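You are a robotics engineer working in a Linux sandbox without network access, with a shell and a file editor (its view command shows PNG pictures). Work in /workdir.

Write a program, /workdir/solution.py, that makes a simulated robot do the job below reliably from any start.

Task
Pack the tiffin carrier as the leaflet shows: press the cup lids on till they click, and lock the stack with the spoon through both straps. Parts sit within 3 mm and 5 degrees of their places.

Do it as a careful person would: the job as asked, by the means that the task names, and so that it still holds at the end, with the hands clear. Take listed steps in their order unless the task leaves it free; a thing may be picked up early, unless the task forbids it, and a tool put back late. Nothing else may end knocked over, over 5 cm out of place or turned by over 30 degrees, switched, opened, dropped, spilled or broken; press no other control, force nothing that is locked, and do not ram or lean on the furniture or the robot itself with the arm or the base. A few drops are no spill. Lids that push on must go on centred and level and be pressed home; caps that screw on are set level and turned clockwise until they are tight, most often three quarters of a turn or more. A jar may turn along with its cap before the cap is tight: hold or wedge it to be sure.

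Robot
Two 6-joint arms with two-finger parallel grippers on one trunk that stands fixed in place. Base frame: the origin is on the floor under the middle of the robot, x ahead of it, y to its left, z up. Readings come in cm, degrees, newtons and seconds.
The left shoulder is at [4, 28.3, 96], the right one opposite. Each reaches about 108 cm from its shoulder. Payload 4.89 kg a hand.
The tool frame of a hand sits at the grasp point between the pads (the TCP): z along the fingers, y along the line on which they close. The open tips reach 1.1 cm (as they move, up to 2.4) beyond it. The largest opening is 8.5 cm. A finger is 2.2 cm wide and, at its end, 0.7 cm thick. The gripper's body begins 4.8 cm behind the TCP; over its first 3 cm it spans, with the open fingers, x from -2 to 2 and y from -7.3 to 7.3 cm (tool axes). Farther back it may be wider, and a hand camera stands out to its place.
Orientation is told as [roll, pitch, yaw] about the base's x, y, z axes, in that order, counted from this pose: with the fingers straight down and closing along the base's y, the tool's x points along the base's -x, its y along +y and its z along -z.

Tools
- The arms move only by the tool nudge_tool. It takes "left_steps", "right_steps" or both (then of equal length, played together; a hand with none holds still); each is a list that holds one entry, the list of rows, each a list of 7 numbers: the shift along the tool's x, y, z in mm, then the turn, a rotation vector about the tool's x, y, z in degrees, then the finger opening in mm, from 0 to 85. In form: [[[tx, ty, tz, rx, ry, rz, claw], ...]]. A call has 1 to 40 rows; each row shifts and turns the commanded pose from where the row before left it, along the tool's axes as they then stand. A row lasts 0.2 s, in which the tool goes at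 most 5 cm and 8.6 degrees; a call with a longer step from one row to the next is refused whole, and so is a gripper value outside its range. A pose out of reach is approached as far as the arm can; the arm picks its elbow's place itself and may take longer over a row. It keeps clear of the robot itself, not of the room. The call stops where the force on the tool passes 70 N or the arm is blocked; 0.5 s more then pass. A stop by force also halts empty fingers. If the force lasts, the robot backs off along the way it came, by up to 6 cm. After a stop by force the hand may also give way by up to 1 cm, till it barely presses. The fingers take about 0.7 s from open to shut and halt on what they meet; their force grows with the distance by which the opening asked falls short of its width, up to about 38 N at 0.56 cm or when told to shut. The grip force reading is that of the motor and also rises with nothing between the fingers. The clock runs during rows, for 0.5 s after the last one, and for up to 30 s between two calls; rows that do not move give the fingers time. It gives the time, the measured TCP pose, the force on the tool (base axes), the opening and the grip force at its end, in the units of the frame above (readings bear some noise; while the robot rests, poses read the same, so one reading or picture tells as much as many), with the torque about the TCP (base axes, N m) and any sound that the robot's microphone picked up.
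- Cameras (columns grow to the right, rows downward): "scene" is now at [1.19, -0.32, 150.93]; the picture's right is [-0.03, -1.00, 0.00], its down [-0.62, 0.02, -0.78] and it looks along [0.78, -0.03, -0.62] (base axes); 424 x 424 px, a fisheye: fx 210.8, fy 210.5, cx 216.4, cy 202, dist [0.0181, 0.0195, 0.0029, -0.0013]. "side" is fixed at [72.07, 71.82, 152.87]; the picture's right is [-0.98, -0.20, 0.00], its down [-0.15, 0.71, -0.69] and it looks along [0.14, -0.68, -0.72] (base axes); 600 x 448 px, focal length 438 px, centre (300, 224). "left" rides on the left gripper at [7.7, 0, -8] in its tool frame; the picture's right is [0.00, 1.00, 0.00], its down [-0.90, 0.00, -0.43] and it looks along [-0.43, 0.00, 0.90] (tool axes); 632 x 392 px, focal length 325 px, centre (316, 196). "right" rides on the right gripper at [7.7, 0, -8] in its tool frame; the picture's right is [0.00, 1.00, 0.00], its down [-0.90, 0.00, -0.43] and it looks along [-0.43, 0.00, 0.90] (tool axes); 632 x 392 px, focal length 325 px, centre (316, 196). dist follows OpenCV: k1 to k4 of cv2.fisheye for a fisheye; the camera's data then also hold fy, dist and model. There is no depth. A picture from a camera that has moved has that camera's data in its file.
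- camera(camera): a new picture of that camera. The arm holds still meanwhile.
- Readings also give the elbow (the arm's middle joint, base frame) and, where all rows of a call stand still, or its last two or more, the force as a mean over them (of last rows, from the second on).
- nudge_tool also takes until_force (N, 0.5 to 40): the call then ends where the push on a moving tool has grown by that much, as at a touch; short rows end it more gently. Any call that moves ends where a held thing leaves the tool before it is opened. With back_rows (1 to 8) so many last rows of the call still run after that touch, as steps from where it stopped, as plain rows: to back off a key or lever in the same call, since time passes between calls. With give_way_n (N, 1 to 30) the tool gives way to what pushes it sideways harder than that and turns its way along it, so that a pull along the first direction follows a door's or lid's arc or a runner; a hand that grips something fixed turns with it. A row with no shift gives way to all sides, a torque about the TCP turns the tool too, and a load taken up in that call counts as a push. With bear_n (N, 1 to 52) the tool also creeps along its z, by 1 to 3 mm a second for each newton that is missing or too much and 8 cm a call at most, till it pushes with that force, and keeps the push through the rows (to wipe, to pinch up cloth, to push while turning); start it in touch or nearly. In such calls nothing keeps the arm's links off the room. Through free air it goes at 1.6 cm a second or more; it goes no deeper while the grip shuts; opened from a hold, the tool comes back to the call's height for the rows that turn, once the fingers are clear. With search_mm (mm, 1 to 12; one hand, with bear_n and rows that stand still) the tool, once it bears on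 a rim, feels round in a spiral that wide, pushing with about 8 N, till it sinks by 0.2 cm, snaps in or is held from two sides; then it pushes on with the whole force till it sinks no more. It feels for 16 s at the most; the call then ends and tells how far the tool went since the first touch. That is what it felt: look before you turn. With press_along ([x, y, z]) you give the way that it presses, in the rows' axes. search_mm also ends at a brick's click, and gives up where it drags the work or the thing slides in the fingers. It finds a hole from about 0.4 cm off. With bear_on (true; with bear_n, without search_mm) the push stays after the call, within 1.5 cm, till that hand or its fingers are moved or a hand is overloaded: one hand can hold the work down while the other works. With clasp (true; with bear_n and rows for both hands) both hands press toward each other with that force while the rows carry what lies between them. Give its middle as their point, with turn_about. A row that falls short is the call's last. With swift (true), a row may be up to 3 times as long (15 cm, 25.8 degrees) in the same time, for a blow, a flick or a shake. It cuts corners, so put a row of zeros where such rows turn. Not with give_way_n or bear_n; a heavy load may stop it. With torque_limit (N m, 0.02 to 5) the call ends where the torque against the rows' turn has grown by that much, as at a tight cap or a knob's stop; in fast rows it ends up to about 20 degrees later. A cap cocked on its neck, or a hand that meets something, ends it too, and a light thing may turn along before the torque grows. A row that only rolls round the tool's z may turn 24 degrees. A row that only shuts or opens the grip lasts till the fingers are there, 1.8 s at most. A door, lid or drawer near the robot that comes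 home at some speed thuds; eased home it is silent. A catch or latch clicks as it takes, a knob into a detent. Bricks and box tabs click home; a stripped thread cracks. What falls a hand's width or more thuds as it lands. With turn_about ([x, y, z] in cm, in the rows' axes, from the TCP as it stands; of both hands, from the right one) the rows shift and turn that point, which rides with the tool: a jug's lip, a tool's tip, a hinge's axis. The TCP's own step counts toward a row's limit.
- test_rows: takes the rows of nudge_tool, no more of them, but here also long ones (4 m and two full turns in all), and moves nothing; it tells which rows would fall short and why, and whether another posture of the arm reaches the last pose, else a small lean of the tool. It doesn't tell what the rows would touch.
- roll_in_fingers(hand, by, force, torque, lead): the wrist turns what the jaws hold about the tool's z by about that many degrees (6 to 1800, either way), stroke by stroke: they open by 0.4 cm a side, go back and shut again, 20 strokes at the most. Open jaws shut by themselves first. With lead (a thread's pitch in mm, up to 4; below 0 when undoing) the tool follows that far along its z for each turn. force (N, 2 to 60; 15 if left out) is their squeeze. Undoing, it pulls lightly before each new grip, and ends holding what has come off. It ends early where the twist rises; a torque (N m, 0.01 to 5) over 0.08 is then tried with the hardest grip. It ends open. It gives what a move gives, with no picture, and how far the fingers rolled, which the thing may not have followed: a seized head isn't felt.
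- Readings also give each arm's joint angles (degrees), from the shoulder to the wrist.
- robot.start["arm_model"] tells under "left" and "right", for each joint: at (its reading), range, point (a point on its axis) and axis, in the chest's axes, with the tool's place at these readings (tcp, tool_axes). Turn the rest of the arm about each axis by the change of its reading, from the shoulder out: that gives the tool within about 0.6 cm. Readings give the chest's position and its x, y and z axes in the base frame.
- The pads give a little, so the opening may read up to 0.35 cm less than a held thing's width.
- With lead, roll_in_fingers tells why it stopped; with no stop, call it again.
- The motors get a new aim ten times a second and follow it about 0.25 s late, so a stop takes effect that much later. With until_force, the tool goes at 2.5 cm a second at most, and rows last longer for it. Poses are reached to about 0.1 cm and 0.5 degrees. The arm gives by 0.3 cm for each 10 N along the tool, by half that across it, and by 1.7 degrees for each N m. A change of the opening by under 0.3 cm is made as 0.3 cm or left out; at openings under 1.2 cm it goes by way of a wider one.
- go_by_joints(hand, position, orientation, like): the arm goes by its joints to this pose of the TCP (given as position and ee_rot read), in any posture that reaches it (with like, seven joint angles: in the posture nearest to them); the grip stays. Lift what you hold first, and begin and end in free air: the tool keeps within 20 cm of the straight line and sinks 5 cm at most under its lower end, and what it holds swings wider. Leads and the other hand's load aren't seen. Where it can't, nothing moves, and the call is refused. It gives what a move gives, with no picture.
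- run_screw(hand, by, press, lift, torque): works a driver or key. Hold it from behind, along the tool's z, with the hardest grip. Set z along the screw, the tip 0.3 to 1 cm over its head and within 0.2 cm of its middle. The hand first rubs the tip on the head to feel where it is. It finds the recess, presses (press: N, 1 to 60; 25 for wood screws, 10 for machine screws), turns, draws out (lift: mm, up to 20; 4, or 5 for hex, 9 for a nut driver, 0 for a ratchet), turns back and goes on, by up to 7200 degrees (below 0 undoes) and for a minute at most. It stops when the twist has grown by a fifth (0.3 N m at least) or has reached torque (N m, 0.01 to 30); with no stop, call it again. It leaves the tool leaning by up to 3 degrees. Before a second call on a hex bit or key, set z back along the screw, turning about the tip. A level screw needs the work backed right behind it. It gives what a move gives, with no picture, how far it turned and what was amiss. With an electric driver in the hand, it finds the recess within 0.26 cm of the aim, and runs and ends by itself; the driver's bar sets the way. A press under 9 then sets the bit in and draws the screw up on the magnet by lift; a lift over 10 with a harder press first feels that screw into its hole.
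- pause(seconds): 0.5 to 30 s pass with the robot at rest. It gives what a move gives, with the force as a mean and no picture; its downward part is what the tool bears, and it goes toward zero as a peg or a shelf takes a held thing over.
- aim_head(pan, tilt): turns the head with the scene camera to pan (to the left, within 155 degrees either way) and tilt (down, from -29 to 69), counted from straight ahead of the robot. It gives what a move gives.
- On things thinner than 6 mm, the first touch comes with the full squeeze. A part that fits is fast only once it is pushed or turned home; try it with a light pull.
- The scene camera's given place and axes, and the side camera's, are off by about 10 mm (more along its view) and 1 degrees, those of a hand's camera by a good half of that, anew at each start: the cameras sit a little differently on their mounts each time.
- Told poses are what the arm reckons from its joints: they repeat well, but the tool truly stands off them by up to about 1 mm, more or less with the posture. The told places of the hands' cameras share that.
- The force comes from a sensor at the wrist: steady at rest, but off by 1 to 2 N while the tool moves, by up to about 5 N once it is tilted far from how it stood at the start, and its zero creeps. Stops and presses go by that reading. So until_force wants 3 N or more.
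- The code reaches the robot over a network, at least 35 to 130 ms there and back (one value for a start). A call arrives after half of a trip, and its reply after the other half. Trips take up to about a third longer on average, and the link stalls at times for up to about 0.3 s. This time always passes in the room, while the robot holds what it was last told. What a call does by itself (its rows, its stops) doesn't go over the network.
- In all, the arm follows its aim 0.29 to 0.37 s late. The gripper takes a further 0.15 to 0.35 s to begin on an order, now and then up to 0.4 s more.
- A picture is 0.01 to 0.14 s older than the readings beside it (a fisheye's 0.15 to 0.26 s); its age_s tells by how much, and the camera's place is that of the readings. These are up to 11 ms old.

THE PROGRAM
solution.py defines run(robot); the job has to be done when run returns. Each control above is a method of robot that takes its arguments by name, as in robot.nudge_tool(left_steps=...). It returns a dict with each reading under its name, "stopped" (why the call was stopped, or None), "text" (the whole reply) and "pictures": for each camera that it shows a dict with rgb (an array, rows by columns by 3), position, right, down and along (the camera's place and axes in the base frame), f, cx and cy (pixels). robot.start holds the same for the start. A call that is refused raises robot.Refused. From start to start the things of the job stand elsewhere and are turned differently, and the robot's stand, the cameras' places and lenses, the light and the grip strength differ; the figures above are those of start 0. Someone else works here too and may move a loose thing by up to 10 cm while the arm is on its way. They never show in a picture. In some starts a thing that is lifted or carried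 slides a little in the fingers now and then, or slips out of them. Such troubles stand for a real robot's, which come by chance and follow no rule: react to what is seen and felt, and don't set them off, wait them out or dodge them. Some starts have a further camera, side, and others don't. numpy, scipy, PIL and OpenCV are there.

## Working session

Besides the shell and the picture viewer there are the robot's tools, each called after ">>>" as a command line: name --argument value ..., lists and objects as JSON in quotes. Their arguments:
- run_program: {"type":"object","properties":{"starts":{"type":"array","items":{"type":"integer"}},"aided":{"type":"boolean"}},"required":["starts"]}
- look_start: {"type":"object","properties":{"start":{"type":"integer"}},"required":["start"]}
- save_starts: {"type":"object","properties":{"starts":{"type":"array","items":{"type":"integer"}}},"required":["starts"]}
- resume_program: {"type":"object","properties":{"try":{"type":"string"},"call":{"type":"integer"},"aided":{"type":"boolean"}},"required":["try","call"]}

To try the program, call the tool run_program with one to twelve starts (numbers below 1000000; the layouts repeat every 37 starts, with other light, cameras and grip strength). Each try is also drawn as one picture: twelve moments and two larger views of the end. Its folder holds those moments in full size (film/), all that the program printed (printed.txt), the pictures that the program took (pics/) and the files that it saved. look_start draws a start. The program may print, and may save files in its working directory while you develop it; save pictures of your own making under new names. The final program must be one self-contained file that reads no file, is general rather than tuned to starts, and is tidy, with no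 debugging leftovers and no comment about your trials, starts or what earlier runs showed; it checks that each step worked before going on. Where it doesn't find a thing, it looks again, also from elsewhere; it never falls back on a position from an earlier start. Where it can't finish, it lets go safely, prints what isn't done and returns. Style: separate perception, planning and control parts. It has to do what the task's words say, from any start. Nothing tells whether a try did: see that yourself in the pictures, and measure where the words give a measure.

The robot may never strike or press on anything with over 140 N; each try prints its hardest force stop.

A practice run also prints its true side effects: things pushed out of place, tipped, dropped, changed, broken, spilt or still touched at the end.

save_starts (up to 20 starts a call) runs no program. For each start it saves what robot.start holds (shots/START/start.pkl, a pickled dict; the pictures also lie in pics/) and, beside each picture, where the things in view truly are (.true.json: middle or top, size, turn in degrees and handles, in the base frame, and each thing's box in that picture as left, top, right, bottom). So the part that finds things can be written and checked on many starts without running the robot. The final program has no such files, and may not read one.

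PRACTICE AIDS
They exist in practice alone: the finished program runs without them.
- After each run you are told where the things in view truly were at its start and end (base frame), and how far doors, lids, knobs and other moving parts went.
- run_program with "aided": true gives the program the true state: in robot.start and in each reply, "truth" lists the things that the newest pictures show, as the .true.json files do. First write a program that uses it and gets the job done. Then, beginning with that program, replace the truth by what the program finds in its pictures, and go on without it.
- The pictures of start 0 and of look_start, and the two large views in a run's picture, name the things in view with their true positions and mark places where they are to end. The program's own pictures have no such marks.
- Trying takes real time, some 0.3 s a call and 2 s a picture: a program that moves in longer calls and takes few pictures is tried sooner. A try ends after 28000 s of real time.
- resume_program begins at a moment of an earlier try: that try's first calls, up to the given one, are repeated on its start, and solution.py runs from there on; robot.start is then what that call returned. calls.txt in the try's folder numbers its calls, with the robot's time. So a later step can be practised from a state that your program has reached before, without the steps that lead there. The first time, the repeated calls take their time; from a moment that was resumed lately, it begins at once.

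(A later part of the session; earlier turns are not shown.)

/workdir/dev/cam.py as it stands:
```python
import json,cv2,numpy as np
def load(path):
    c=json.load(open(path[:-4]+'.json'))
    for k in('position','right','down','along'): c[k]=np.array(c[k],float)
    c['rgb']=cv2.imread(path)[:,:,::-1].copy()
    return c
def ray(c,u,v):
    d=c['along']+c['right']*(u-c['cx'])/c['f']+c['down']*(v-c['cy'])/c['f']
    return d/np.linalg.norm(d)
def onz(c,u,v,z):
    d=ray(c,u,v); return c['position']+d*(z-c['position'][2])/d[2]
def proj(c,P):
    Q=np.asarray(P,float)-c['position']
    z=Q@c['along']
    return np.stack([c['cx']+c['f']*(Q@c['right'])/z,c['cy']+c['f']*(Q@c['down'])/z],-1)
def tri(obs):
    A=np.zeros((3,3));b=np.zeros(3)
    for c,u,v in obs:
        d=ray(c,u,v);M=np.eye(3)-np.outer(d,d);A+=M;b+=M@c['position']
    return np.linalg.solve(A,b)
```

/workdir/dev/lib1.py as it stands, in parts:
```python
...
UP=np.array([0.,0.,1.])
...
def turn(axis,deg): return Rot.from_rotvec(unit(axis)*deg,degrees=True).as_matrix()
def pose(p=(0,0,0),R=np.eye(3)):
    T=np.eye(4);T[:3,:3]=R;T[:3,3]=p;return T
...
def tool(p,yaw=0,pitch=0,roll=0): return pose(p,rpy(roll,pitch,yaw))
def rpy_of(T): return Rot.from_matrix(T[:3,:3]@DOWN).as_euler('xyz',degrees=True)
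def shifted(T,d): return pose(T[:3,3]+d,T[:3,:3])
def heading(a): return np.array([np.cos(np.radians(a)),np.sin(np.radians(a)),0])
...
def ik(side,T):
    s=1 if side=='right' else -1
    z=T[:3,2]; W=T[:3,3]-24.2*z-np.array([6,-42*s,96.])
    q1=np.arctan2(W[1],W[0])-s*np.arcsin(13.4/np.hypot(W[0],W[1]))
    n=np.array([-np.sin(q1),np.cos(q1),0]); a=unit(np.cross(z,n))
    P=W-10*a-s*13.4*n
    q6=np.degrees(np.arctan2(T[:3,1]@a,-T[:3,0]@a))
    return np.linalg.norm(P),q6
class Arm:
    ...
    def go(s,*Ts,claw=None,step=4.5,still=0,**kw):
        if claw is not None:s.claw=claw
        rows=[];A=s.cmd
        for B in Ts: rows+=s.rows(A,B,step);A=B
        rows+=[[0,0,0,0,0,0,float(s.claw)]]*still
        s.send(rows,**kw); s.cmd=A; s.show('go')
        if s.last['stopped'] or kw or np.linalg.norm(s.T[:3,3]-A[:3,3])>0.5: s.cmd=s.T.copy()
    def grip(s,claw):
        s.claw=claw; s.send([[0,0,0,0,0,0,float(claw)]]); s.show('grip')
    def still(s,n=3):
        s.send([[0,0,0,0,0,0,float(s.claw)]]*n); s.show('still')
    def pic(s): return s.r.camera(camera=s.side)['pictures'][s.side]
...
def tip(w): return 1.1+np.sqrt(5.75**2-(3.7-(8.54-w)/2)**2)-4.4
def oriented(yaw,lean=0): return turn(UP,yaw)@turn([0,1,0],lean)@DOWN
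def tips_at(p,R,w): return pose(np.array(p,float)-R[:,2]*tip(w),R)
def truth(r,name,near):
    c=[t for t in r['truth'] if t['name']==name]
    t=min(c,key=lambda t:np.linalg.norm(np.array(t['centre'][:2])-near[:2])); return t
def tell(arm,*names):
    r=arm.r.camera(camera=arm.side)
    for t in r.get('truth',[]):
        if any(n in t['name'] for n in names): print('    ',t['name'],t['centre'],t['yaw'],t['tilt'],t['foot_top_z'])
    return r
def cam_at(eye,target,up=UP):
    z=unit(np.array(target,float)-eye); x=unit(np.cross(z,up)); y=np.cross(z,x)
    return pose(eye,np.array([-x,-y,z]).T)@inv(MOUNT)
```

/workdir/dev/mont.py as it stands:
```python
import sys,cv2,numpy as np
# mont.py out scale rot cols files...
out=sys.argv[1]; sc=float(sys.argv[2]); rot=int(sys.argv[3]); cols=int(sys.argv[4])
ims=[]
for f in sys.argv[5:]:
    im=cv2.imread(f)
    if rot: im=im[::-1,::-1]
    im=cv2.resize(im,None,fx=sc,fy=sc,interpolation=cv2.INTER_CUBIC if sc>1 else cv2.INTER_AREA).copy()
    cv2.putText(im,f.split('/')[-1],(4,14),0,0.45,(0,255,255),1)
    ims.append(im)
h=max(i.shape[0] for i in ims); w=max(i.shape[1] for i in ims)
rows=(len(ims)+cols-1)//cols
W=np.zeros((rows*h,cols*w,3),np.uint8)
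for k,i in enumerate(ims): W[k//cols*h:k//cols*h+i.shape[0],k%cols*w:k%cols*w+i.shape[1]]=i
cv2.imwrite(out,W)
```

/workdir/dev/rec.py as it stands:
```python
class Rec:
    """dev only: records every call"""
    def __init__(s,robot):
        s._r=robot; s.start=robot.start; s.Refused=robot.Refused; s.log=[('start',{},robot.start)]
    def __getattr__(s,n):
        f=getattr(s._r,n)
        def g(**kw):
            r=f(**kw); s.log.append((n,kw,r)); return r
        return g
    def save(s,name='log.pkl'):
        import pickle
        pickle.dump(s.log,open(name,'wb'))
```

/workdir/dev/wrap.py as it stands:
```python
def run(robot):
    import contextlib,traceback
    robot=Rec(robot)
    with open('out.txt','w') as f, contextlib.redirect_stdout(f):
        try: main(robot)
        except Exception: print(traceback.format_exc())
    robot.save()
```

```bash
cd /workdir; cat > dev/t_hand.py <<'E'
import sys; sys.path.insert(0,'dev')
from lib1 import *
def boxes(w):
    h,t=w/2,tip(w); s=w/8.5
    knee=(6.3+1.0*s, -6.35-2.4*s)
    both=[(1.1,h,h+.8,t-3.75,t),(1.1,h,h+1.35,t-3.9,t-.5),(1.4,h,h+3.1,t-5.7,t-3.9),(1.95,0 if w<1 else min(h,1.),h+1.4,-8.5,t-3.9)]
    for k in(1,2,3):
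        a,b=(k-1)/3,k/3
        both.append((1.5,0,h+3.1+(knee[0]-h-3.1)*b,knee[1]-1.2,t-4.6+(knee[1]+.9-t+4.6)*a))
    B=[(-x,x,*sorted((sg*y0,sg*y1)),z0,z1) for x,y0,y1,z0,z1 in both for sg in(1,-1)]
    B+=[(-3,3,-3.8,3.8,-10,-5.2),(-3.8,3.8,-2.2,2.2,-22,-9),(-2.2,2.2,-3.8,3.8,-22,-9),(-3.1,3.1,-3.1,3.1,-22,-9),(6.6,9.5,-1.5,1.5,-12,-8.8),(3,7,-1.,1.,-13.2,-10.5),(-5.5,-3,-1.65,1.65,-12.5,-8.6)]
    B=np.array(B); return B[:,0::2],B[:,1::2]
def gap(T,w,P):
    lo,hi=boxes(w); Q=(P-T[:3,3])@T[:3,:3]
    d=np.maximum(lo[:,None]-Q,Q-hi[:,None]); g=np.linalg.norm(np.maximum(d,0),axis=2)+np.minimum(d.max(2),0)
    return round(g.min(),2),int(g.min(1).argmin())
S=np.array([[71.9+y,-3.15+sx*x,z] for sx in(1,-1) for x in(6.25,6.55) for z in np.arange(74,92.6,.25) for y in np.linspace(-1,1,5)*(1 if z<91.9 else .55)])
print(gap(tool([74.71,-3.28,86.08],-.1,-9.7),1.41,S))
print(gap(tool([74.88,-2.73,82.2],-70,-10),1.41,S))
print(gap(tool([70.88,-1.22,85.21],99.5,-11.8),1.41,S))
print('free',[gap(tool([74.89,-3.17,z],0,0),5.4,S) for z in(79,82,85)], gap(tool([70.67,-.93,78.79],-60,13),5.4,S))
a=np.radians(np.arange(0,360,2)); Rm=np.c_[71.9+5.75*np.cos(a),-3.2+5.75*np.sin(a),80.4+0*a]
print('rim',gap(tool([74.89,-3.17,78.92],0,0),5.44,Rm),gap(tool([70.67,-.93,78.79],-60,13),5.4,Rm))
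E
python dev/t_hand.py; python - <<'E'
import pickle
log=pickle.load(open('/workdir/runs/012_start6/log.pkl','rb'))
print(log[5][2]['text'][:1500])
E
```

```text
(np.float64(-0.34), 13)
(np.float64(-0.79), 19)
(np.float64(-0.1), 18)
free [(np.float64(0.49), 10), (np.float64(0.49), 10), (np.float64(0.49), 10)] (np.float64(0.64), 14)
rim (np.float64(0.04), 2) (np.float64(-0.07), 4)
time_s: 199.5
left_position: [54.96, 30.07, 108.01]
left_ee_rot: [0.1, 0.0, -0.2]
left_wrist_force: [0.3, 0.2, 0.0]
left_torque: [-0.01, 0.02, 0.02]
left_gripper_width: 8.48
left_grip_force: 0.1
left_joint angles: [-1.7, -0.2, 0.0, 99.4, 99.3, 90.1, -1.9]
left_elbow: [5.9, 41.3, 138.48]
right_position: [74.9, -2.68, 82.15]
right_ee_rot: [-0.1, -9.6, -70.3]
right_wrist_force: [0.8, 0.5, 1.3]
right_torque: [0.04, 0.11, -0.08]
right_gripper_width: 1.41
right_grip_force: 31.8
right_joint angles: [22.9, 51.7, 0.0, 62.8, 113.9, 99.6, 93.3]
right_elbow: [36.4, -28.41, 122.39]
right joints allow a turn about the tool's z of: [80.0, -260.0]
chest position: [-0.01, 0.01, 96.0]
chest axes: [[1.0, 0.0, 0.0], [0.0, 1.0, 0.0], [0.0, 0.0, 1.0]]
head pan, tilt: [13.3, 33.4]
stopped in row 3 (right hand): the force on the tool changed by as much as was asked; the commanded pose now lies on the row's line, as far along as the tool got
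```

```bash
cd /workdir; ls runs/007_start6/pics/*.png; python dev/mont.py pics/m1.png 1 1 3 $(ls runs/007_start6/pics/*.png | grep -v 000_ | head -9)
```

```text
runs/007_start6/pics/000_left.png
runs/007_start6/pics/000_right.png
runs/007_start6/pics/000_scene.png
runs/007_start6/pics/000_side.png
runs/007_start6/pics/002_right.png
runs/007_start6/pics/004_right.png
runs/007_start6/pics/006_right.png
runs/007_start6/pics/008_right.png
runs/007_start6/pics/012_right.png
runs/007_start6/pics/014_right.png
runs/007_start6/pics/016_right.png
runs/007_start6/pics/018_right.png
runs/007_start6/pics/028_right.png
runs/007_start6/pics/032_right.png
runs/007_start6/pics/037_right.png
runs/007_start6/pics/041_left.png
runs/007_start6/pics/043_left.png
runs/007_start6/pics/045_left.png
runs/007_start6/pics/046_right.png
runs/007_start6/pics/049_left.png
runs/007_start6/pics/050_right.png
runs/007_start6/pics/052_left.png
runs/007_start6/pics/053_right.png
runs/007_start6/pics/055_left.png
runs/007_start6/pics/058_left.png
```

View /workdir/pics/m1.png

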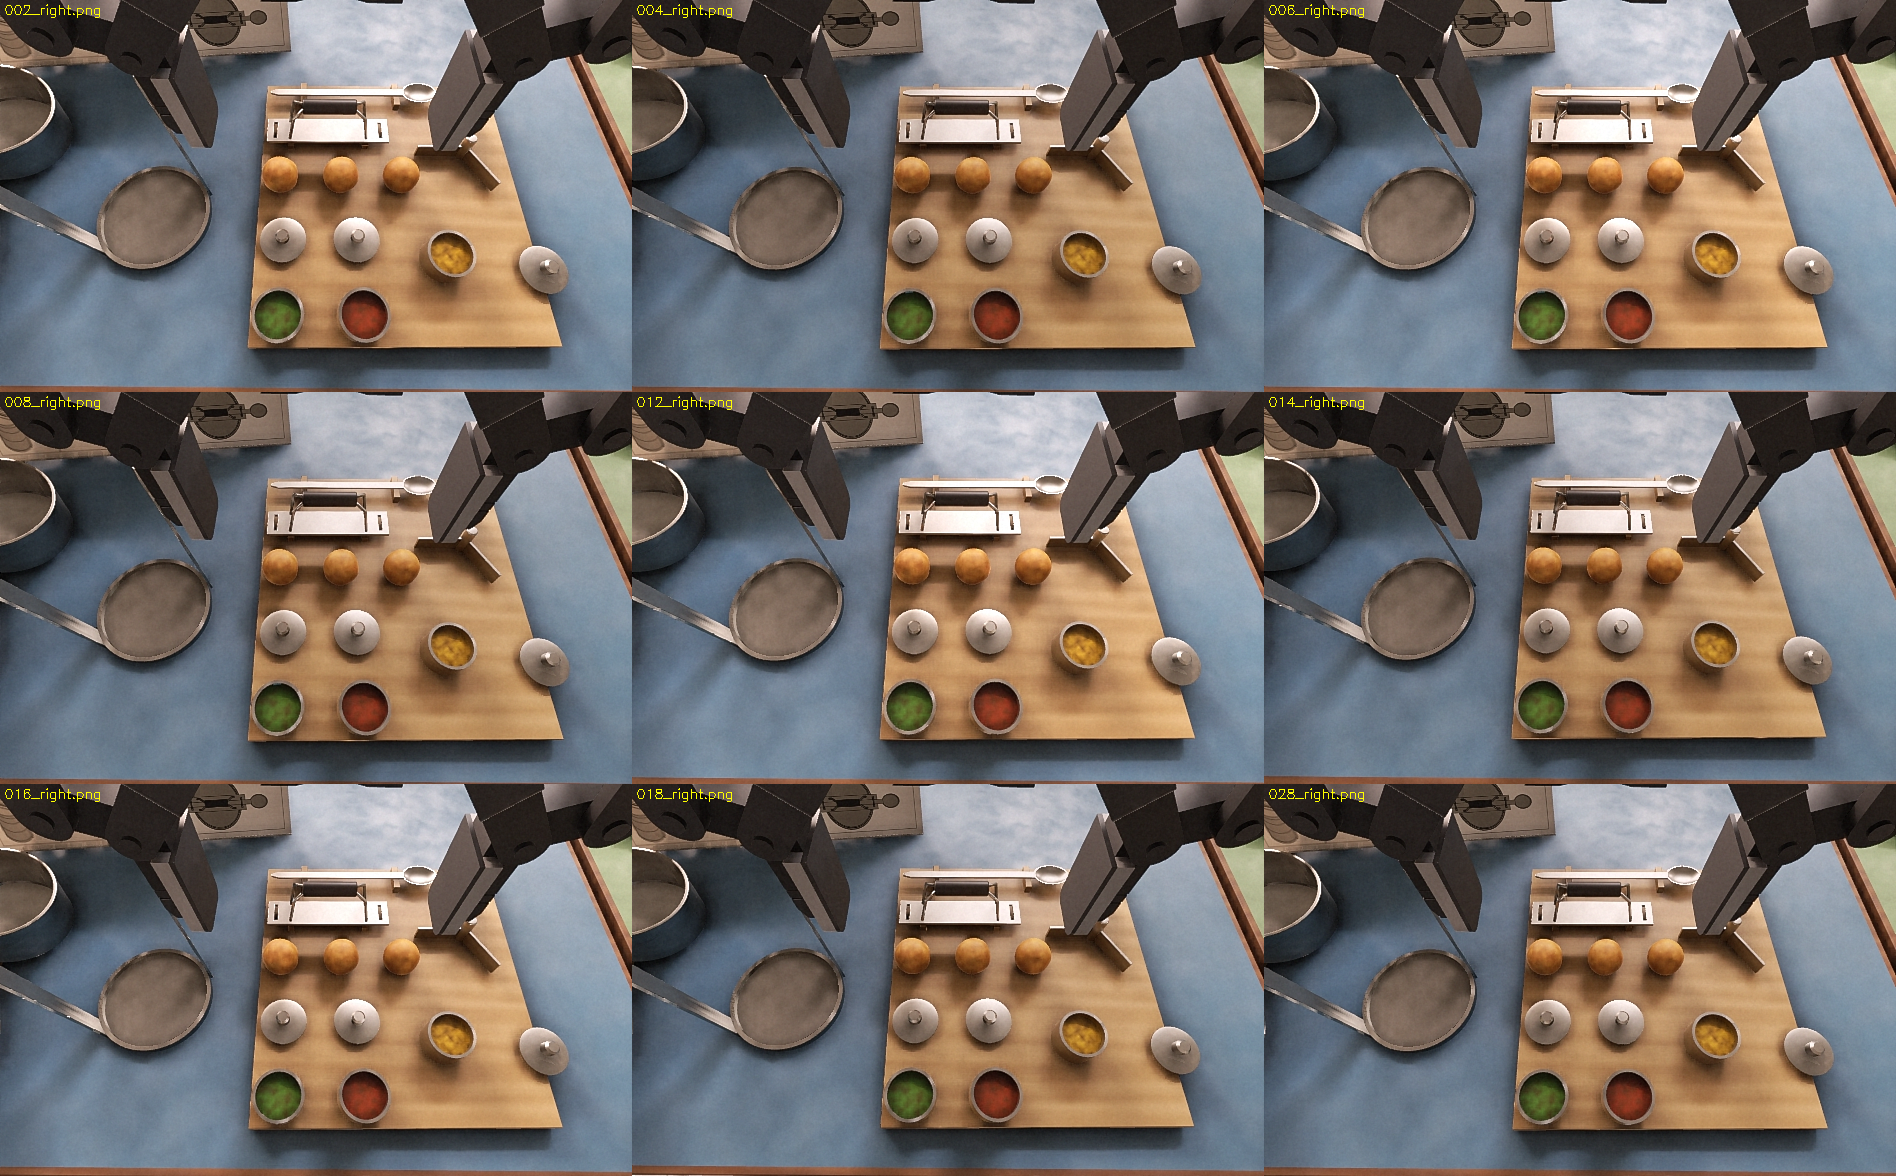

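```bash
cd /workdir; cat > dev/t_hand2.py <<'E'
exec(open('dev/t_hand.py').read().split('S=np')[0])
from cam import *
import itertools
ims=[]
for f,T,w in(('runs/011_start6/pics/119_left.png',tool([59.62,-10.12,103.41],0,-10.1),1.41),):
    pass
import json
for n in('041_left','045_left','049_left','052_left','055_left','058_left'):
    ims.append(cv2.imread(f'runs/007_start6/pics/{n}.png'))
cv2.imwrite('pics/m1.png',np.vstack([np.hstack(ims[:3]),np.hstack(ims[3:])]))
E
python dev/t_hand2.py
```

```text
(no output)
```

View /workdir/pics/m1.png

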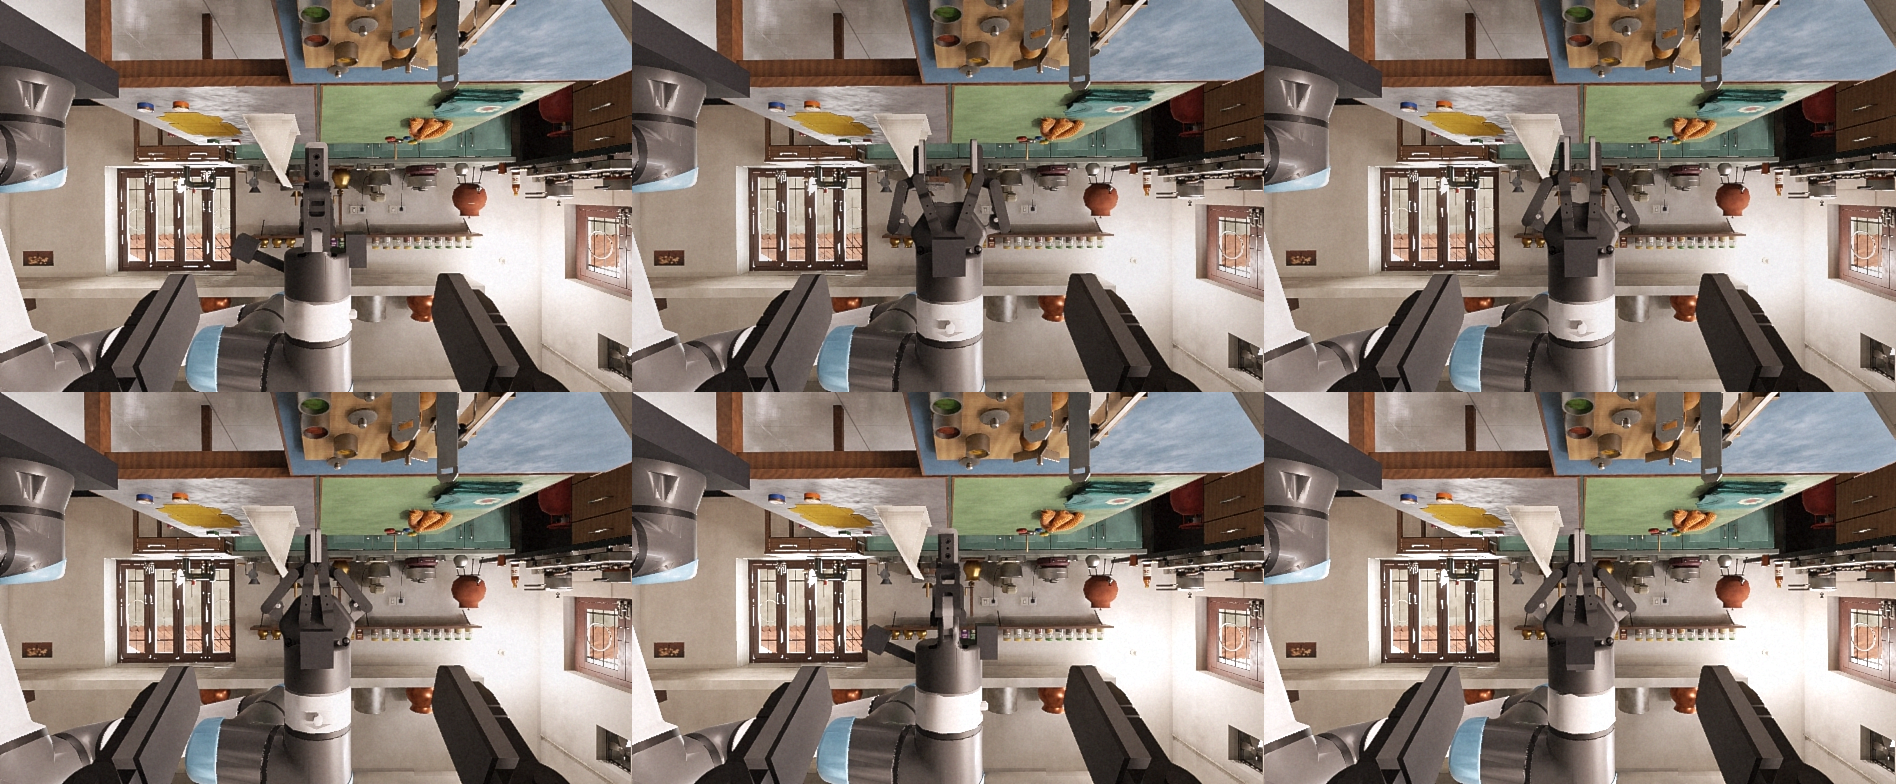

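```bash
cd /workdir; python - <<'E'
s=open('dev/t_hand.py').read()
a=s.index('def boxes'); b=s.index('S=np.array')
open('dev/lib1.py','a').write(s[a:b]+'''
def ringp(c,r,z):
    a=np.radians(np.arange(0,360,3)); return np.c_[c[0]+r*np.cos(a),c[1]+r*np.sin(a),z+0*a]
def straps(c,yaw): return np.array([np.r_[c[:2],z]+sx*x*heading(yaw)+y*heading(yaw+90) for sx in(1,-1) for x in(6.25,6.55) for z in np.arange(74,92.6,.5) for y in np.linspace(-1,1,3)])
def best_yaw(arm,f,w,P,yaws=range(-180,180,10),ups=(0,2,4,7,10,13)):
    sc=[(min(min(gap(shifted(f(y),[0,0,u]),w,P)[0] for u in ups),1.)-abs(ik(arm.side,f(y))[1])/1000,y) for y in yaws]
    print('   best',sorted(sc)[::-1][:4]); return max(sc)[1]
''')
E
cat > dev/e4.py <<'E'
def where(arm,name,near):
    t=truth(arm.r.camera(camera=arm.side),name,np.array(near)); print('    ',t['name'],t['centre'],t['yaw'],t['tilt'],t['foot_top_z']); return t
def main(robot):
    R=Arm(robot,'right');L=Arm(robot,'left'); R.claw=0
    fc=np.array([71.9,-3.15]); OB=np.r_[straps(fc,-90),ringp(fc,5.75,80.4)]
    for k,(cc,cup,off) in enumerate((([72.6,-21.4,77.8],[75.0,-3.2],0),([72.7,-29.2,77.8],[70.5,-.7],.2),([69.8,-48.3,77.8],[70.3,-5.8],.12))):
        cc=np.array(cc); G=tips_at(cc-[0,0,1.1],oriented(0,-10),1.3)
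        if k: R.go(shifted(G,[0,0,24]),shifted(G,[0,0,3]),claw=35); R.go(G,until_force=5); R.grip(0); R.go(shifted(G,[0,0,24]))
        f=lambda yaw: pose(np.r_[cup,79.7],turn(UP,yaw))@pose(-cc)@G
        P=shifted(f(best_yaw(R,f,2.5,OB)),[off,0,0])
        R.go(shifted(P,[0,0,21]),shifted(P,[0,0,15])); R.go(shifted(P,[0,0,2]),until_force=5); R.go(shifted(P,[0,0,1.2]),still=2); tell(R,'lid')
        R.go(shifted(P,[0,0,-1.0]),until_force=4,step=0.2)
        if k<2:
          for j in range(10):
            R.go(shifted(P,[0,0,0.15-0.15*j]),still=2)
            if R.F[2]>25 or 'heard' in R.last: break
        else: R.go(shifted(P,[0,0,-1.5]),until_force=28,step=0.1)
        R.grip(25); R.go(shifted(P,[0,0,3]),until_force=5); tell(R,'cup'); R.go(shifted(P,[0,0,21]),until_force=5)
    R.go(tool([55,-35,108]),claw=85)
    # tilted tin
    T=pose([85.6,11.8,78.3],turn([1,0,0],14))@pose([0,0,-3])
    g=tips_at([-5.95,0,3.5],oriented(90),0.3); G=T@g
    L.go(shifted(G,[0,0,14]),claw=30); L.go(shifted(G,[0,0,4]));L.pic();L.go(G,until_force=5); L.grip(0)
    L.go(shifted(G,[0,0,4]),step=1); H=pose([70,10,100.])@g; L.go(shifted(G,[0,0,24]),H); where(L,'deep tiffin tin',[70,10])
    R.go(cam_at(np.array([70,-14,99.]),[70,10,103])); R.pic(); R.go(tool([55,-35,108]))
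    t=where(L,'deep tiffin tin',[70,10]); d=np.array(t['centre'])-[70,10,103]
    P=shifted(pose(np.r_[fc,80.0])@g,-d)
    L.go(shifted(P,[0,0,20]),shifted(P,[0,0,13.5]),still=2); L.pic()
    L.go(shifted(P,[0,0,1.5]),until_force=5); L.go(shifted(P,[0,0,-1]),until_force=5,step=0.2); L.still(); tell(L,'deep','frame')
    L.grip(20); L.go(shifted(L.cmd,[0,0,15])); L.go(tool([55,30,108]),claw=85); tell(L,'deep','frame')
    for eye,tg in(([78,-22,92],[89,-26,77]),([80,-40,90],[90,-33,77]),([86,-48,86],[90,-33,77])):
        R.go(tool([70,-35,105]),cam_at(np.array(eye,float),tg),claw=85); R.pic()
    R.go(tool([70,-35,105]))
E
python - <<'E'
import sys; sys.path.insert(0,'/workdir/dev')
from lib1 import *
for eye,tg in(([78,-22,92],[89,-26,77]),([80,-40,90],[90,-33,77]),([86,-48,86],[90,-33,77]),([70,-14,99.],[70,10,103])):
    T=cam_at(np.array(eye,float),tg); print(T[:3,3].round(1),rpy_of(T).round(),ik('right',T))
E
cat dev/lib1.py dev/rec.py dev/e4.py dev/wrap.py > solution.py
```

```text
[ 86.7 -25.2  85.9] [ -0. -12. -20.] (np.float64(68.0494323304191), np.float64(23.401775327537717))
[ 88.  -34.4  84.7] [  0. -18.  35.] (np.float64(65.80972193931491), np.float64(-41.2102115264948))
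[ 88.8 -37.5  83.8] [ -0. -34.  75.] (np.float64(69.06777356625771), np.float64(-91.2233446154584))
[ 70.   -4.2 104.2] [ -0. -74.  90.] (np.float64(56.110183529031254), np.float64(-86.26719781663292))
```

>>> resume_program --try "011_start6" --call 100 --aided true

```text
start 6: the program ran to its end; ended at 369 s after 78 calls; force stops 0; side effects: none; picture: runs/013_start6/film.png
truly, at the start (base frame, cm): tiffin frame middle [75.9, -6.5, 83.2], turned -54.0 degrees; deep tiffin tin middle [69.5, 13.8, 78.6], turned 151.0 degrees; tiffin cover middle [65.5, 41.8, 76.6], turned -159.0 degrees; flatbread tin middle [83.3, 42.0, 77.4], turned -164.0 degrees; relish cup middle [64.9, -21.5, 77.1], turned 91.0 degrees; tiffin divider middle [83.9, -41.1, 77.4], turned 1.0 degrees; fried dumpling middle [79.8, -20.8, 77.4], turned 91.0 degrees; relish cup middle [65.0, -29.3, 77.1], turned 91.0 degrees; deep tiffin tin middle [85.6, 11.8, 78.3], turned -179.0 degrees; fried dumpling middle [79.9, -27.6, 77.4], turned 131.0 degrees; tiffin handle middle [86.5, -26.2, 79.1], turned -89.0 degrees; relish cup middle [70.7, -38.1, 77.1], turned 33.0 degrees; fried dumpling middle [80.0, -34.4, 77.4], turned 171.0 degrees; locking spoon middle [92.3, -29.6, 76.7], turned -89.0 degrees; relish cup lid middle [72.6, -21.4, 76.7], turned 91.0 degrees; relish cup lid middle [72.7, -29.2, 76.7], turned 91.0 degrees
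truly, at the end (base frame, cm): tiffin frame middle [71.9, -3.1, 83.2], turned -90.0 degrees; deep tiffin tin middle [72.0, -3.2, 77.4], turned 150.0 degrees; tiffin cover middle [65.5, 41.8, 76.6], turned -159.0 degrees; flatbread tin middle [83.3, 42.0, 77.4], turned -164.0 degrees; relish cup middle [75.0, -3.2, 76.4], turned 91.0 degrees; tiffin divider middle [83.9, -41.1, 77.4], turned 1.0 degrees; fried dumpling middle [79.8, -20.8, 77.4], turned 91.0 degrees; relish cup middle [70.6, -0.6, 76.4], turned 91.0 degrees; deep tiffin tin middle [72.0, -3.2, 82.9], turned -179.0 degrees; fried dumpling middle [79.9, -27.6, 77.4], turned 131.0 degrees; tiffin handle middle [86.5, -26.2, 79.1], turned -89.0 degrees; relish cup middle [70.8, -5.9, 76.4], turned 31.0 degrees; fried dumpling middle [80.0, -34.4, 77.4], turned 171.0 degrees; locking spoon middle [92.3, -29.6, 76.7], turned -89.0 degrees; relish cup lid middle [70.6, -0.6, 78.6], turned -149.0 degrees; relish board middle [78.6, -33.3, 75.4], turned -89.0 degrees
```

```bash
cd /workdir; cat > dev/o.sh <<'E'
#!/bin/bash
sed -e 's/stopped in row.*asked.*got/TOUCH/' -e 's/np.float64//g' -e 's/  */ /g' $1/out.txt | cut -c1-${2:-200}
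E
chmod +x dev/o.sh; dev/o.sh runs/013_start6 | grep -v "lid \[72.7\|85.6, 11.8\|69.8, -48.3" ; ls runs/013_start6/pics/*.png | xargs -n1 basename | tr '\n' ' '
```

```text
 best [((0.3282601170735607), -180), ((0.31814256122867335), -30), ((0.30911607761661186), 30), ((0.14864688317201863), 40)]
[1] go right cmd [75.43 -3.2 96.01] [ 0. -10. -180.] at [75.39, -3.18, 96.05] [-0.2, -10.3, 179.8] F [ 0. -1.3 -0.2] M [0.18, 0.01, 0.0] w 1.41 31.7 
[2] go right cmd [75.43 -3.2 83.01] [ 0. -10. -180.] at [75.36, -3.18, 82.96] [-0.2, -10.3, 179.8] F [ 0.2 -1.3 -0.1] M [0.19, 0.06, 0.0] w 1.41 31.8 
[3] go right cmd [75.43 -3.2 82.21] [ 0. -10. -180.] at [75.34, -3.2, 82.24] [0.2, -9.7, -179.8] F [ 0.43 -0.83 -0.35] M [0.14, 0.06, 0.01] w 1.41 31.4 
 relish cup lid [74.9, -3.2, 79.8] -89.0 0 [78.7, 80.9]
[5] go right cmd [75.43 -3.2 80.01] [ 0. -10. -180.] at [75.36, -3.19, 81.1] [0.2, -9.7, -179.8] F [ 0.2 -0.6 0.8] M [0.1, 0.05, 0.03] w 1.41 31.8 TOUCH"}
[6] go right cmd [75.43 -3.2 81.16] [ 0. -10. -180.] at [75.45, -3.15, 81.11] [-0.1, -10.2, 179.8] F [ 0.21 -0.86 -0.38] M [0.14, 0.07, 0.01] w 1.41 31.5 
[7] go right cmd [75.43 -3.2 81.01] [ 0. -10. -180.] at [75.46, -3.14, 81.09] [-0.1, -10.1, 179.8] F [ 0.24 -1.09 1.6 ] M [0.15, 0.08, 0.01] w 1.41 31.9 
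[8] go right cmd [75.43 -3.2 80.86] [ 0. -10. -180.] at [75.47, -3.14, 81.09] [-0.1, -10.1, 179.8] F [-0.23 -1.19 4.13] M [0.16, 0.09, 0.0] w 1.41 32.2 
[9] go right cmd [75.43 -3.2 80.71] [ 0. -10. -180.] at [75.49, -3.16, 81.08] [-0.2, -10.2, 179.9] F [-1.18 -0.13 7.78] M [0.14, 0.11, 0.01] w 1.41 32.0 
[10] go right cmd [75.43 -3.2 80.56] [ 0. -10. -180.] at [75.53, -3.15, 81.07] [-0.1, -10.2, 179.8] F [-1.58 -1.7 9.84] M [0.14, 0.13, 0.0] w 1.41 31.5 
[11] go right cmd [75.43 -3.2 80.41] [ 0. -10. -180.] at [75.47, -3.19, 80.83] [-0.2, -9.9, 179.9] F [ 0.37 0.36 18.45] M [0.13, 0.12, 0.02] w 1.41 31.1 {'heard': 'snap'}
[12] grip right cmd [75.43 -3.2 80.41] [ 0. -10. -180.] at [75.45, -3.2, 80.85] [-0.2, -9.9, 179.9] F [ 0.41 -0.81 0.36] M [0.14, 0.06, 0.02] w 2.44 0.0 
[13] go right cmd [75.43 -3.2 84.01] [ 0. -10. -180.] at [75.36, -3.22, 83.48] [-0.2, -9.9, 179.9] F [-0.1 -0.6 0. ] M [0.1, 0.0, -0.01] w 2.44 0.0 
 relish cup [75.0, -3.2, 76.4] 91.0 0 [74.9, 77.9]
 relish cup [70.5, -0.7, 76.4] 91.0 0 [74.9, 77.9]
 relish cup [70.3, -5.8, 76.4] 33.0 0 [74.9, 77.9]
 relish cup lid [75.0, -3.2, 78.6] -89.0 0 [77.5, 79.7]
[15] go right cmd [ 75.43 -3.2 102.01] [ 0. -10. -180.] at [75.41, -3.21, 101.99] [0.2, -10.0, -179.8] F [-0.3 -0.3 -0.7] M [0.06, -0.01, 0.0] w 2.44 0.3 
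[16] go right cmd [ 72.27 -29.2 82.11] [ 0. -10. 0.] at [72.3, -29.22, 82.13] [0.0, -9.9, -0.1] F [0. 0.3 0.2] M [-0.04, -0.01, -0.01] w 3.57 0.1 
[17] go right cmd [ 72.27 -29.2 79.11] [ 0. -10. 0.] at [72.25, -29.11, 79.11] [0.0, -9.9, -0.1] F [-0.6 0. 0.5] M [0.02, -0.09, 0.0] w 3.57 0.0 
[18] grip right cmd [ 72.25 -29.11 79.11] [-0. -9.9 -0.1] at [72.25, -29.11, 79.1] [0.0, -9.9, -0.1] F [-0.34 0.01 0.51] M [-0.02, -0.05, 0.0] w 1.41 32.0 
[19] go right cmd [ 72.27 -29.2 103.11] [ 0. -10. 0.] at [72.27, -29.22, 103.08] [0.0, -9.8, -0.1] F [ 0. 0.6 -0.2] M [-0.07, -0.01, -0.05] w 1.41 31.5 
 best [((0.4189179923072391), 120), ((0.29895649181052797), 130), ((0.2598557321168792), 80), ((0.21169716852947792), 40)]
[20] go right cmd [70.91 -1.07 96.01] [ 0. -10. 120.] at [70.89, -1.11, 96.02] [0.0, -10.1, 120.3] F [ 0.5 -0.2 -0.2] M [0.05, 0.06, 0.03] w 1.41 31.9 
[21] go right cmd [70.91 -1.07 83.01] [ 0. -10. 120.] at [70.93, -1.1, 82.98] [0.0, -10.1, 120.3] F [ 0.5 0.1 -1. ] M [0.01, 0.09, 0.03] w 1.41 31.6 
[22] go right cmd [70.91 -1.07 82.21] [ 0. -10. 120.] at [70.91, -1.02, 82.27] [0.0, -10.1, 119.7] F [ 0.45 -0.21 -0.48] M [0.07, 0.04, 0.02] w 1.41 32.4 
 relish cup lid [75.0, -3.2, 78.6] -89.0 0 [77.5, 79.7]
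 relish cup lid [70.6, -0.5, 79.9] -149.0 0 [78.8, 81.0]
[24] go right cmd [70.91 -1.07 80.01] [ 0. -10. 120.] at [70.87, -1.02, 81.07] [-0.1, -10.1, 119.8] F [ 0.4 -0.3 0.3] M [0.07, 0.01, 0.02] w 1.41 32.0 TOUCH"}
[25] go right cmd [70.91 -1.07 81.16] [ 0. -10. 120.] at [70.89, -1.14, 81.18] [0.0, -10.1, 119.7] F [ 0.3 -0.12 -0.43] M [0.04, 0.06, 0.01] w 1.41 31.8 
[26] go right cmd [70.91 -1.07 81.01] [ 0. -10. 120.] at [70.9, -1.13, 81.06] [-0.1, -10.1, 119.8] F [-0.16 -0.11 1.55] M [0.03, 0.03, 0.01] w 1.41 32.1 
[27] go right cmd [70.91 -1.07 80.86] [ 0. -10. 120.] at [70.91, -1.13, 81.05] [-0.1, -10.1, 119.8] F [-0.56 -0.13 4.08] M [0.04, 0.01, 0.0] w 1.41 31.8 
[28] go right cmd [70.91 -1.07 80.71] [ 0. -10. 120.] at [70.94, -1.12, 81.04] [-0.1, -10.1, 119.8] F [-1.24 -0.36 7.8 ] M [0.05, 0.08, 0.01] w 1.41 32.0 
[29] go right cmd [70.91 -1.07 80.56] [ 0. -10. 120.] at [70.95, -1.1, 81.06] [-0.1, -10.1, 119.8] F [-1.76 -0.45 10.04] M [0.04, 0.06, 0.01] w 1.41 31.6 
[30] go right cmd [70.91 -1.07 80.41] [ 0. -10. 120.] at [70.94, -1.07, 80.82] [-0.2, -9.8, 120.3] F [-2.09 -0.63 18.28] M [0.06, 0.14, 0.02] w 1.41 31.8 {'heard': 'snap'}
[31] grip right cmd [70.91 -1.07 80.41] [ 0. -10. 120.] at [70.93, -1.08, 80.83] [-0.2, -9.8, 120.3] F [ 0.16 -0.04 0.28] M [0.03, -0.03, 0.02] w 2.44 0.1 
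[32] go right cmd [70.91 -1.07 84.01] [ 0. -10. 120.] at [70.94, -1.09, 83.47] [0.2, -9.9, 120.3] F [ 0.2 0.1 -1.1] M [0.01, 0.05, -0.01] w 2.44 0.0 
 relish cup [75.0, -3.2, 76.4] 91.0 0 [74.9, 77.9]
 relish cup [70.6, -0.6, 76.4] 91.0 0 [74.9, 77.9]
 relish cup [70.3, -5.8, 76.4] 33.0 0 [74.9, 77.9]
 relish cup lid [75.0, -3.2, 78.6] -89.0 0 [77.5, 79.7]
 relish cup lid [70.6, -0.6, 78.6] -149.0 0 [77.5, 79.7]
[34] go right cmd [ 70.91 -1.07 102.01] [ 0. -10. 120.] at [70.78, -1.05, 102.04] [0.1, -9.9, 119.8] F [ 0.2 -0.3 -0.8] M [0.06, 0.06, 0.01] w 2.44 0.0 
[35] go right cmd [ 69.37 -48.3 82.11] [ 0. -10. 0.] at [69.51, -48.2, 82.12] [0.2, -10.0, 0.0] F [-0.5 0.4 0.3] M [-0.07, -0.07, -0.01] w 3.57 0.1 
[36] go right cmd [ 69.37 -48.3 79.11] [ 0. -10. 0.] at [69.48, -48.2, 79.1] [0.2, -10.0, 0.0] F [-0.4 0.3 0.3] M [-0.05, -0.07, -0.01] w 3.57 0.1 
[37] grip right cmd [ 69.48 -48.2 79.1 ] [ 0.2 -10. 0. ] at [69.47, -48.2, 79.1] [0.2, -10.0, 0.0] F [-0.34 0.47 0.54] M [-0.08, -0.07, -0.02] w 1.36 31.8 
[38] go right cmd [ 69.37 -48.3 103.11] [ 0. -10. 0.] at [69.3, -48.28, 103.08] [-0.1, -10.0, 0.0] F [ 0.1 0. -0.2] M [-0.03, -0.01, -0.05] w 1.36 31.9 
 best [((0.20837435797431145), -120), ((0.05734792185495277), -80), ((0.00892766261682651), -130), ((-0.022586913830695915), -70)]
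[39] go right cmd [70.63 -5.43 96.01] [ 0. -10. -120.] at [70.68, -5.37, 95.9] [0.2, -10.1, -120.1] F [ 0.4 -0.6 0.4] M [0.1, 0.07, 0.01] w 1.36 31.3 
[40] go right cmd [70.63 -5.43 83.01] [ 0. -10. -120.] at [70.7, -5.4, 82.86] [0.2, -10.1, -120.1] F [ 0.5 -0.9 0.2] M [0.12, 0.07, -0.01] w 1.36 32.0 
[41] go right cmd [70.63 -5.43 82.21] [ 0. -10. -120.] at [70.61, -5.44, 82.26] [0.2, -10.1, -120.1] F [-0.1 -0.82 0.36] M [0.11, -0.05, 0.02] w 1.36 31.7 
 relish cup lid [75.0, -3.2, 78.6] -89.0 0 [77.5, 79.7]
 relish cup lid [70.6, -0.6, 78.6] -149.0 0 [77.5, 79.7]
[43] go right cmd [70.63 -5.43 80.01] [ 0. -10. -120.] at [70.65, -5.5, 81.08] [0.2, -10.1, -120.1] F [ 0.1 -0.7 0.9] M [0.1, 0.0, 0.01] w 1.36 32.1 TOUCH"}
[44] go right cmd [70.63 -5.43 79.51] [ 0. -10. -120.] at [70.73, -5.41, 80.85] [0.1, -9.6, -120.0] F [ 0.2 -0.6 2.4] M [0.13, -0.02, 0.02] w 1.36 31.4 TOUCH"}
[45] grip right cmd [70.73 -5.41 80.85] [ 1.0e-01 -9.6e+00 -1.2e+02] at [70.62, -5.41, 80.81] [-0.3, -9.9, -119.9] F [-0.17 -0.26 2.27] M [0.12, 0.01, 0.02] w 2.52 0.1 
[46] go right cmd [70.63 -5.43 84.01] [ 0. -10. -120.] at [70.54, -5.5, 83.9] [-0.3, -9.9, -119.9] F [-0.2 -1.2 0. ] M [0.16, -0.01, -0.02] w 2.56 0.1 
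 relish cup [75.0, -3.2, 76.4] 91.0 0 [74.9, 77.9]
 relish cup [70.6, -0.6, 76.4] 91.0 0 [74.9, 77.9]
 relish cup [70.8, -5.9, 76.4] 31.0 0 [74.9, 77.9]
 relish cup lid [75.0, -3.2, 78.6] -89.0 0 [77.5, 79.7]
 relish cup lid [70.6, -0.6, 78.6] -149.0 0 [77.5, 79.7]
[48] go right cmd [ 70.63 -5.43 102.01] [ 0. -10. -120.] at [70.63, -5.37, 101.99] [0.1, -10.2, -120.0] F [ 0.1 -0.7 -0.1] M [0.09, 0.03, -0.01] w 2.56 0.0 
[49] go right cmd [ 55. -35. 108.] [0. 0. 0.] at [55.08, -34.96, 108.11] [0.0, -0.2, 0.1] F [0.2 0.3 0.4] M [-0.04, 0.05, 0.0] w 8.53 0.2 
[50] go left cmd [79.65 11.09 95.15] [ 0. -14. 90.] at [79.6, 11.17, 95.1] [0.2, -14.1, 89.9] F [-0.1 0.5 0.6] M [-0.08, -0.05, 0.04] w 2.96 0.0 
[51] go left cmd [79.65 11.09 85.15] [ 0. -14. 90.] at [79.6, 11.16, 85.05] [0.2, -14.1, 89.9] F [0.1 0.4 0.8] M [-0.07, -0.04, 0.04] w 2.96 0.1 
[53] go left cmd [79.65 11.09 81.15] [ 0. -14. 90.] at [79.63, 11.15, 81.09] [0.1, -14.0, 89.9] F [0.6 0.5 0.7] M [-0.1, 0.04, 0.05] w 2.96 0.1 
[54] grip left cmd [79.63 11.15 81.09] [ 0.1 -14. 89.9] at [79.63, 11.14, 81.09] [0.2, -14.0, 89.9] F [0.31 0.17 0.71] M [-0.06, 0.0, 0.01] w 0.44 28.8 
[55] go left cmd [79.65 11.09 85.15] [ 0. -14. 90.] at [79.61, 11.09, 85.14] [-0.1, -14.1, 90.0] F [ 0.1 0.7 -1.4] M [-0.07, 0.06, 0.0] w 0.44 28.7 
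[56] go left cmd [ 64.05 10. 105.93] [ 0. 0. 90.] at [63.89, 9.94, 105.87] [0.1, -0.2, 90.0] F [ 0.3 0.5 -1.3] M [-0.03, 0.08, 0.01] w 0.44 29.5 
 deep tiffin tin [69.8, 9.9, 103.0] -179.0 0 [99.9, 106.0]
[58] go right cmd [ 70. -4.19 104.19] [ -0. -74. 90.] at [70.04, -4.14, 104.27] [0.2, -74.1, 89.9] F [ 0.4 -0.1 -1.9] M [0.45, -0.01, 0.01] w 8.53 0.1 
[60] go right cmd [ 55. -35. 108.] [0. 0. 0.] at [55.08, -34.94, 108.14] [-0.1, 0.0, 0.1] F [ 0.1 -0.4 0.2] M [0.08, 0.02, -0.01] w 8.53 0.1 
 deep tiffin tin [69.8, 9.9, 103.0] -179.0 0 [99.9, 106.0]
[62] go left cmd [66.15 -3.05 99.43] [ 0. 0. 90.] at [66.11, -3.11, 99.39] [0.1, -0.2, 90.0] F [ 0.17 -0.03 -1.51] M [0.01, 0.03, 0.0] w 0.44 28.6 
[64] go left cmd [66.15 -3.05 87.43] [ 0. 0. 90.] at [66.11, -3.07, 87.34] [0.1, -0.2, 89.9] F [ 0.3 -0.2 -1.2] M [0.04, 0.12, 0.02] w 0.44 29.1 
[65] go left cmd [66.15 -3.05 84.93] [ 0. 0. 90.] at [66.08, -3.07, 85.88] [-0.3, 0.2, 89.9] F [0.3 0. 0.7] M [-0.02, 0.08, 0.01] w 0.44 28.9 TOUCH"}
[66] still left cmd [66.08 -3.07 85.88] [-0.3 0.2 89.9] at [66.08, -3.07, 85.88] [-0.3, 0.1, 89.9] F [0.16 0.07 0.3 ] M [-0.04, 0.03, 0.02] w 0.44 29.1 
 tiffin frame [71.9, -3.1, 83.2] -90.0 0 [74.0, 92.5]
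 deep tiffin tin [72.0, -3.2, 77.4] 150.0 0 [74.4, 80.5]
 deep tiffin tin [72.0, -3.2, 83.0] -179.0 0 [79.9, 86.0]
[68] grip left cmd [66.08 -3.07 85.88] [-0.3 0.2 89.9] at [66.08, -3.07, 85.88] [-0.3, 0.1, 89.9] F [0.04 0.15 0.25] M [-0.02, 0.0, 0.01] w 1.99 0.0 
[69] go left cmd [ 66.08 -3.07 100.88] [-0.3 0.2 89.9] at [66.11, -3.05, 100.84] [-0.4, 0.2, 89.9] F [-0.1 0. -0.6] M [0.01, -0.02, 0.01] w 1.99 0.1 
[70] go left cmd [ 55. 30. 108.] [0. 0. 0.] at [54.89, 29.9, 108.1] [0.1, 0.0, 0.4] F [-0.3 -0.3 0. ] M [0.07, -0.07, 0.0] w 8.48 0.0 
 tiffin frame [71.9, -3.1, 83.2] -90.0 0 [74.0, 92.5]
 deep tiffin tin [72.0, -3.2, 77.4] 150.0 0 [74.4, 80.4]
 deep tiffin tin [72.0, -3.2, 82.9] -179.0 0 [79.9, 85.9]
[72] go right cmd [ 86.69 -25.16 85.85] [ -0. -12.5 -20. ] at [86.72, -25.11, 85.92] [-0.3, -12.3, -19.8] F [-0.8 -0.4 0.7] M [0.07, -0.14, -0.01] w 8.53 0.1 
[74] go right cmd [ 88. -34.4 84.72] [ 0. -17.7 35. ] at [88.08, -34.38, 84.88] [-0.1, -17.5, 35.2] F [-0.5 1. 0.2] M [-0.11, -0.1, -0.09] w 8.53 0.1 
[76] go right cmd [ 88.8 -37.49 83.75] [ -0. -34.4 75.1] at [88.91, -37.53, 83.8] [0.1, -34.3, 75.2] F [ 0.4 0.5 -0.8] M [0.07, -0.01, -0.01] w 8.53 0.1 
[78] go right cmd [ 70. -35. 105.] [0. 0. 0.] at [70.01, -35.02, 105.14] [0.0, -0.3, 0.0] F [-0.4 -0.1 -0.4] M [0.02, -0.06, -0.02] w 8.53 0.0 
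130_right.png 141_right.png 153_right.png 164_right.png 175_right.png 180_right.png 186_left.png 192_left.png 194_right.png 196_left.png 198_left.png 203_left.png 207_left.png 209_right.png 211_right.png 214_right.png 
```

```bash
cd /workdir; python - <<'E'
import pickle
log=pickle.load(open('/workdir/runs/013_start6/log.pkl','rb'))
print(log[44][2]['text'][-400:])
print({t['name']:(t['centre'],t['size']) for n,k,r in log for t in r.get('truth',[]) if 'board' in t['name'] or 'leaf' in t['name'] or 'table' in t['name'] or 'stand' in t['name']})
print(set(t['name'] for n,k,r in log for t in r.get('truth',[])))
E
python dev/mont.py pics/m1.png 1.25 1 2 runs/013_start6/pics/{175_right,180_right,194_right,198_left,209_right,214_right}.png
```

```text
ht_elbow: [35.61, -29.8, 124.02]
right joints allow a turn about the tool's z of: [30.0, -310.0]
chest position: [-0.01, 0.01, 96.0]
chest axes: [[1.0, 0.0, 0.0], [0.0, 1.0, 0.0], [0.0, 0.0, 1.0]]
head pan, tilt: [13.3, 33.4]
heard: snap
stopped in row 16 (right hand): the force on the tool changed by as much as was asked; the commanded pose now lies on the row's line, as far along as the tool got
{}
{'tiffin frame', 'locking spoon', 'relish cup lid', 'tiffin cover', 'tiffin divider', 'fried dumpling', 'deep tiffin tin', 'flatbread tin', 'relish cup', 'tiffin handle'}
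```

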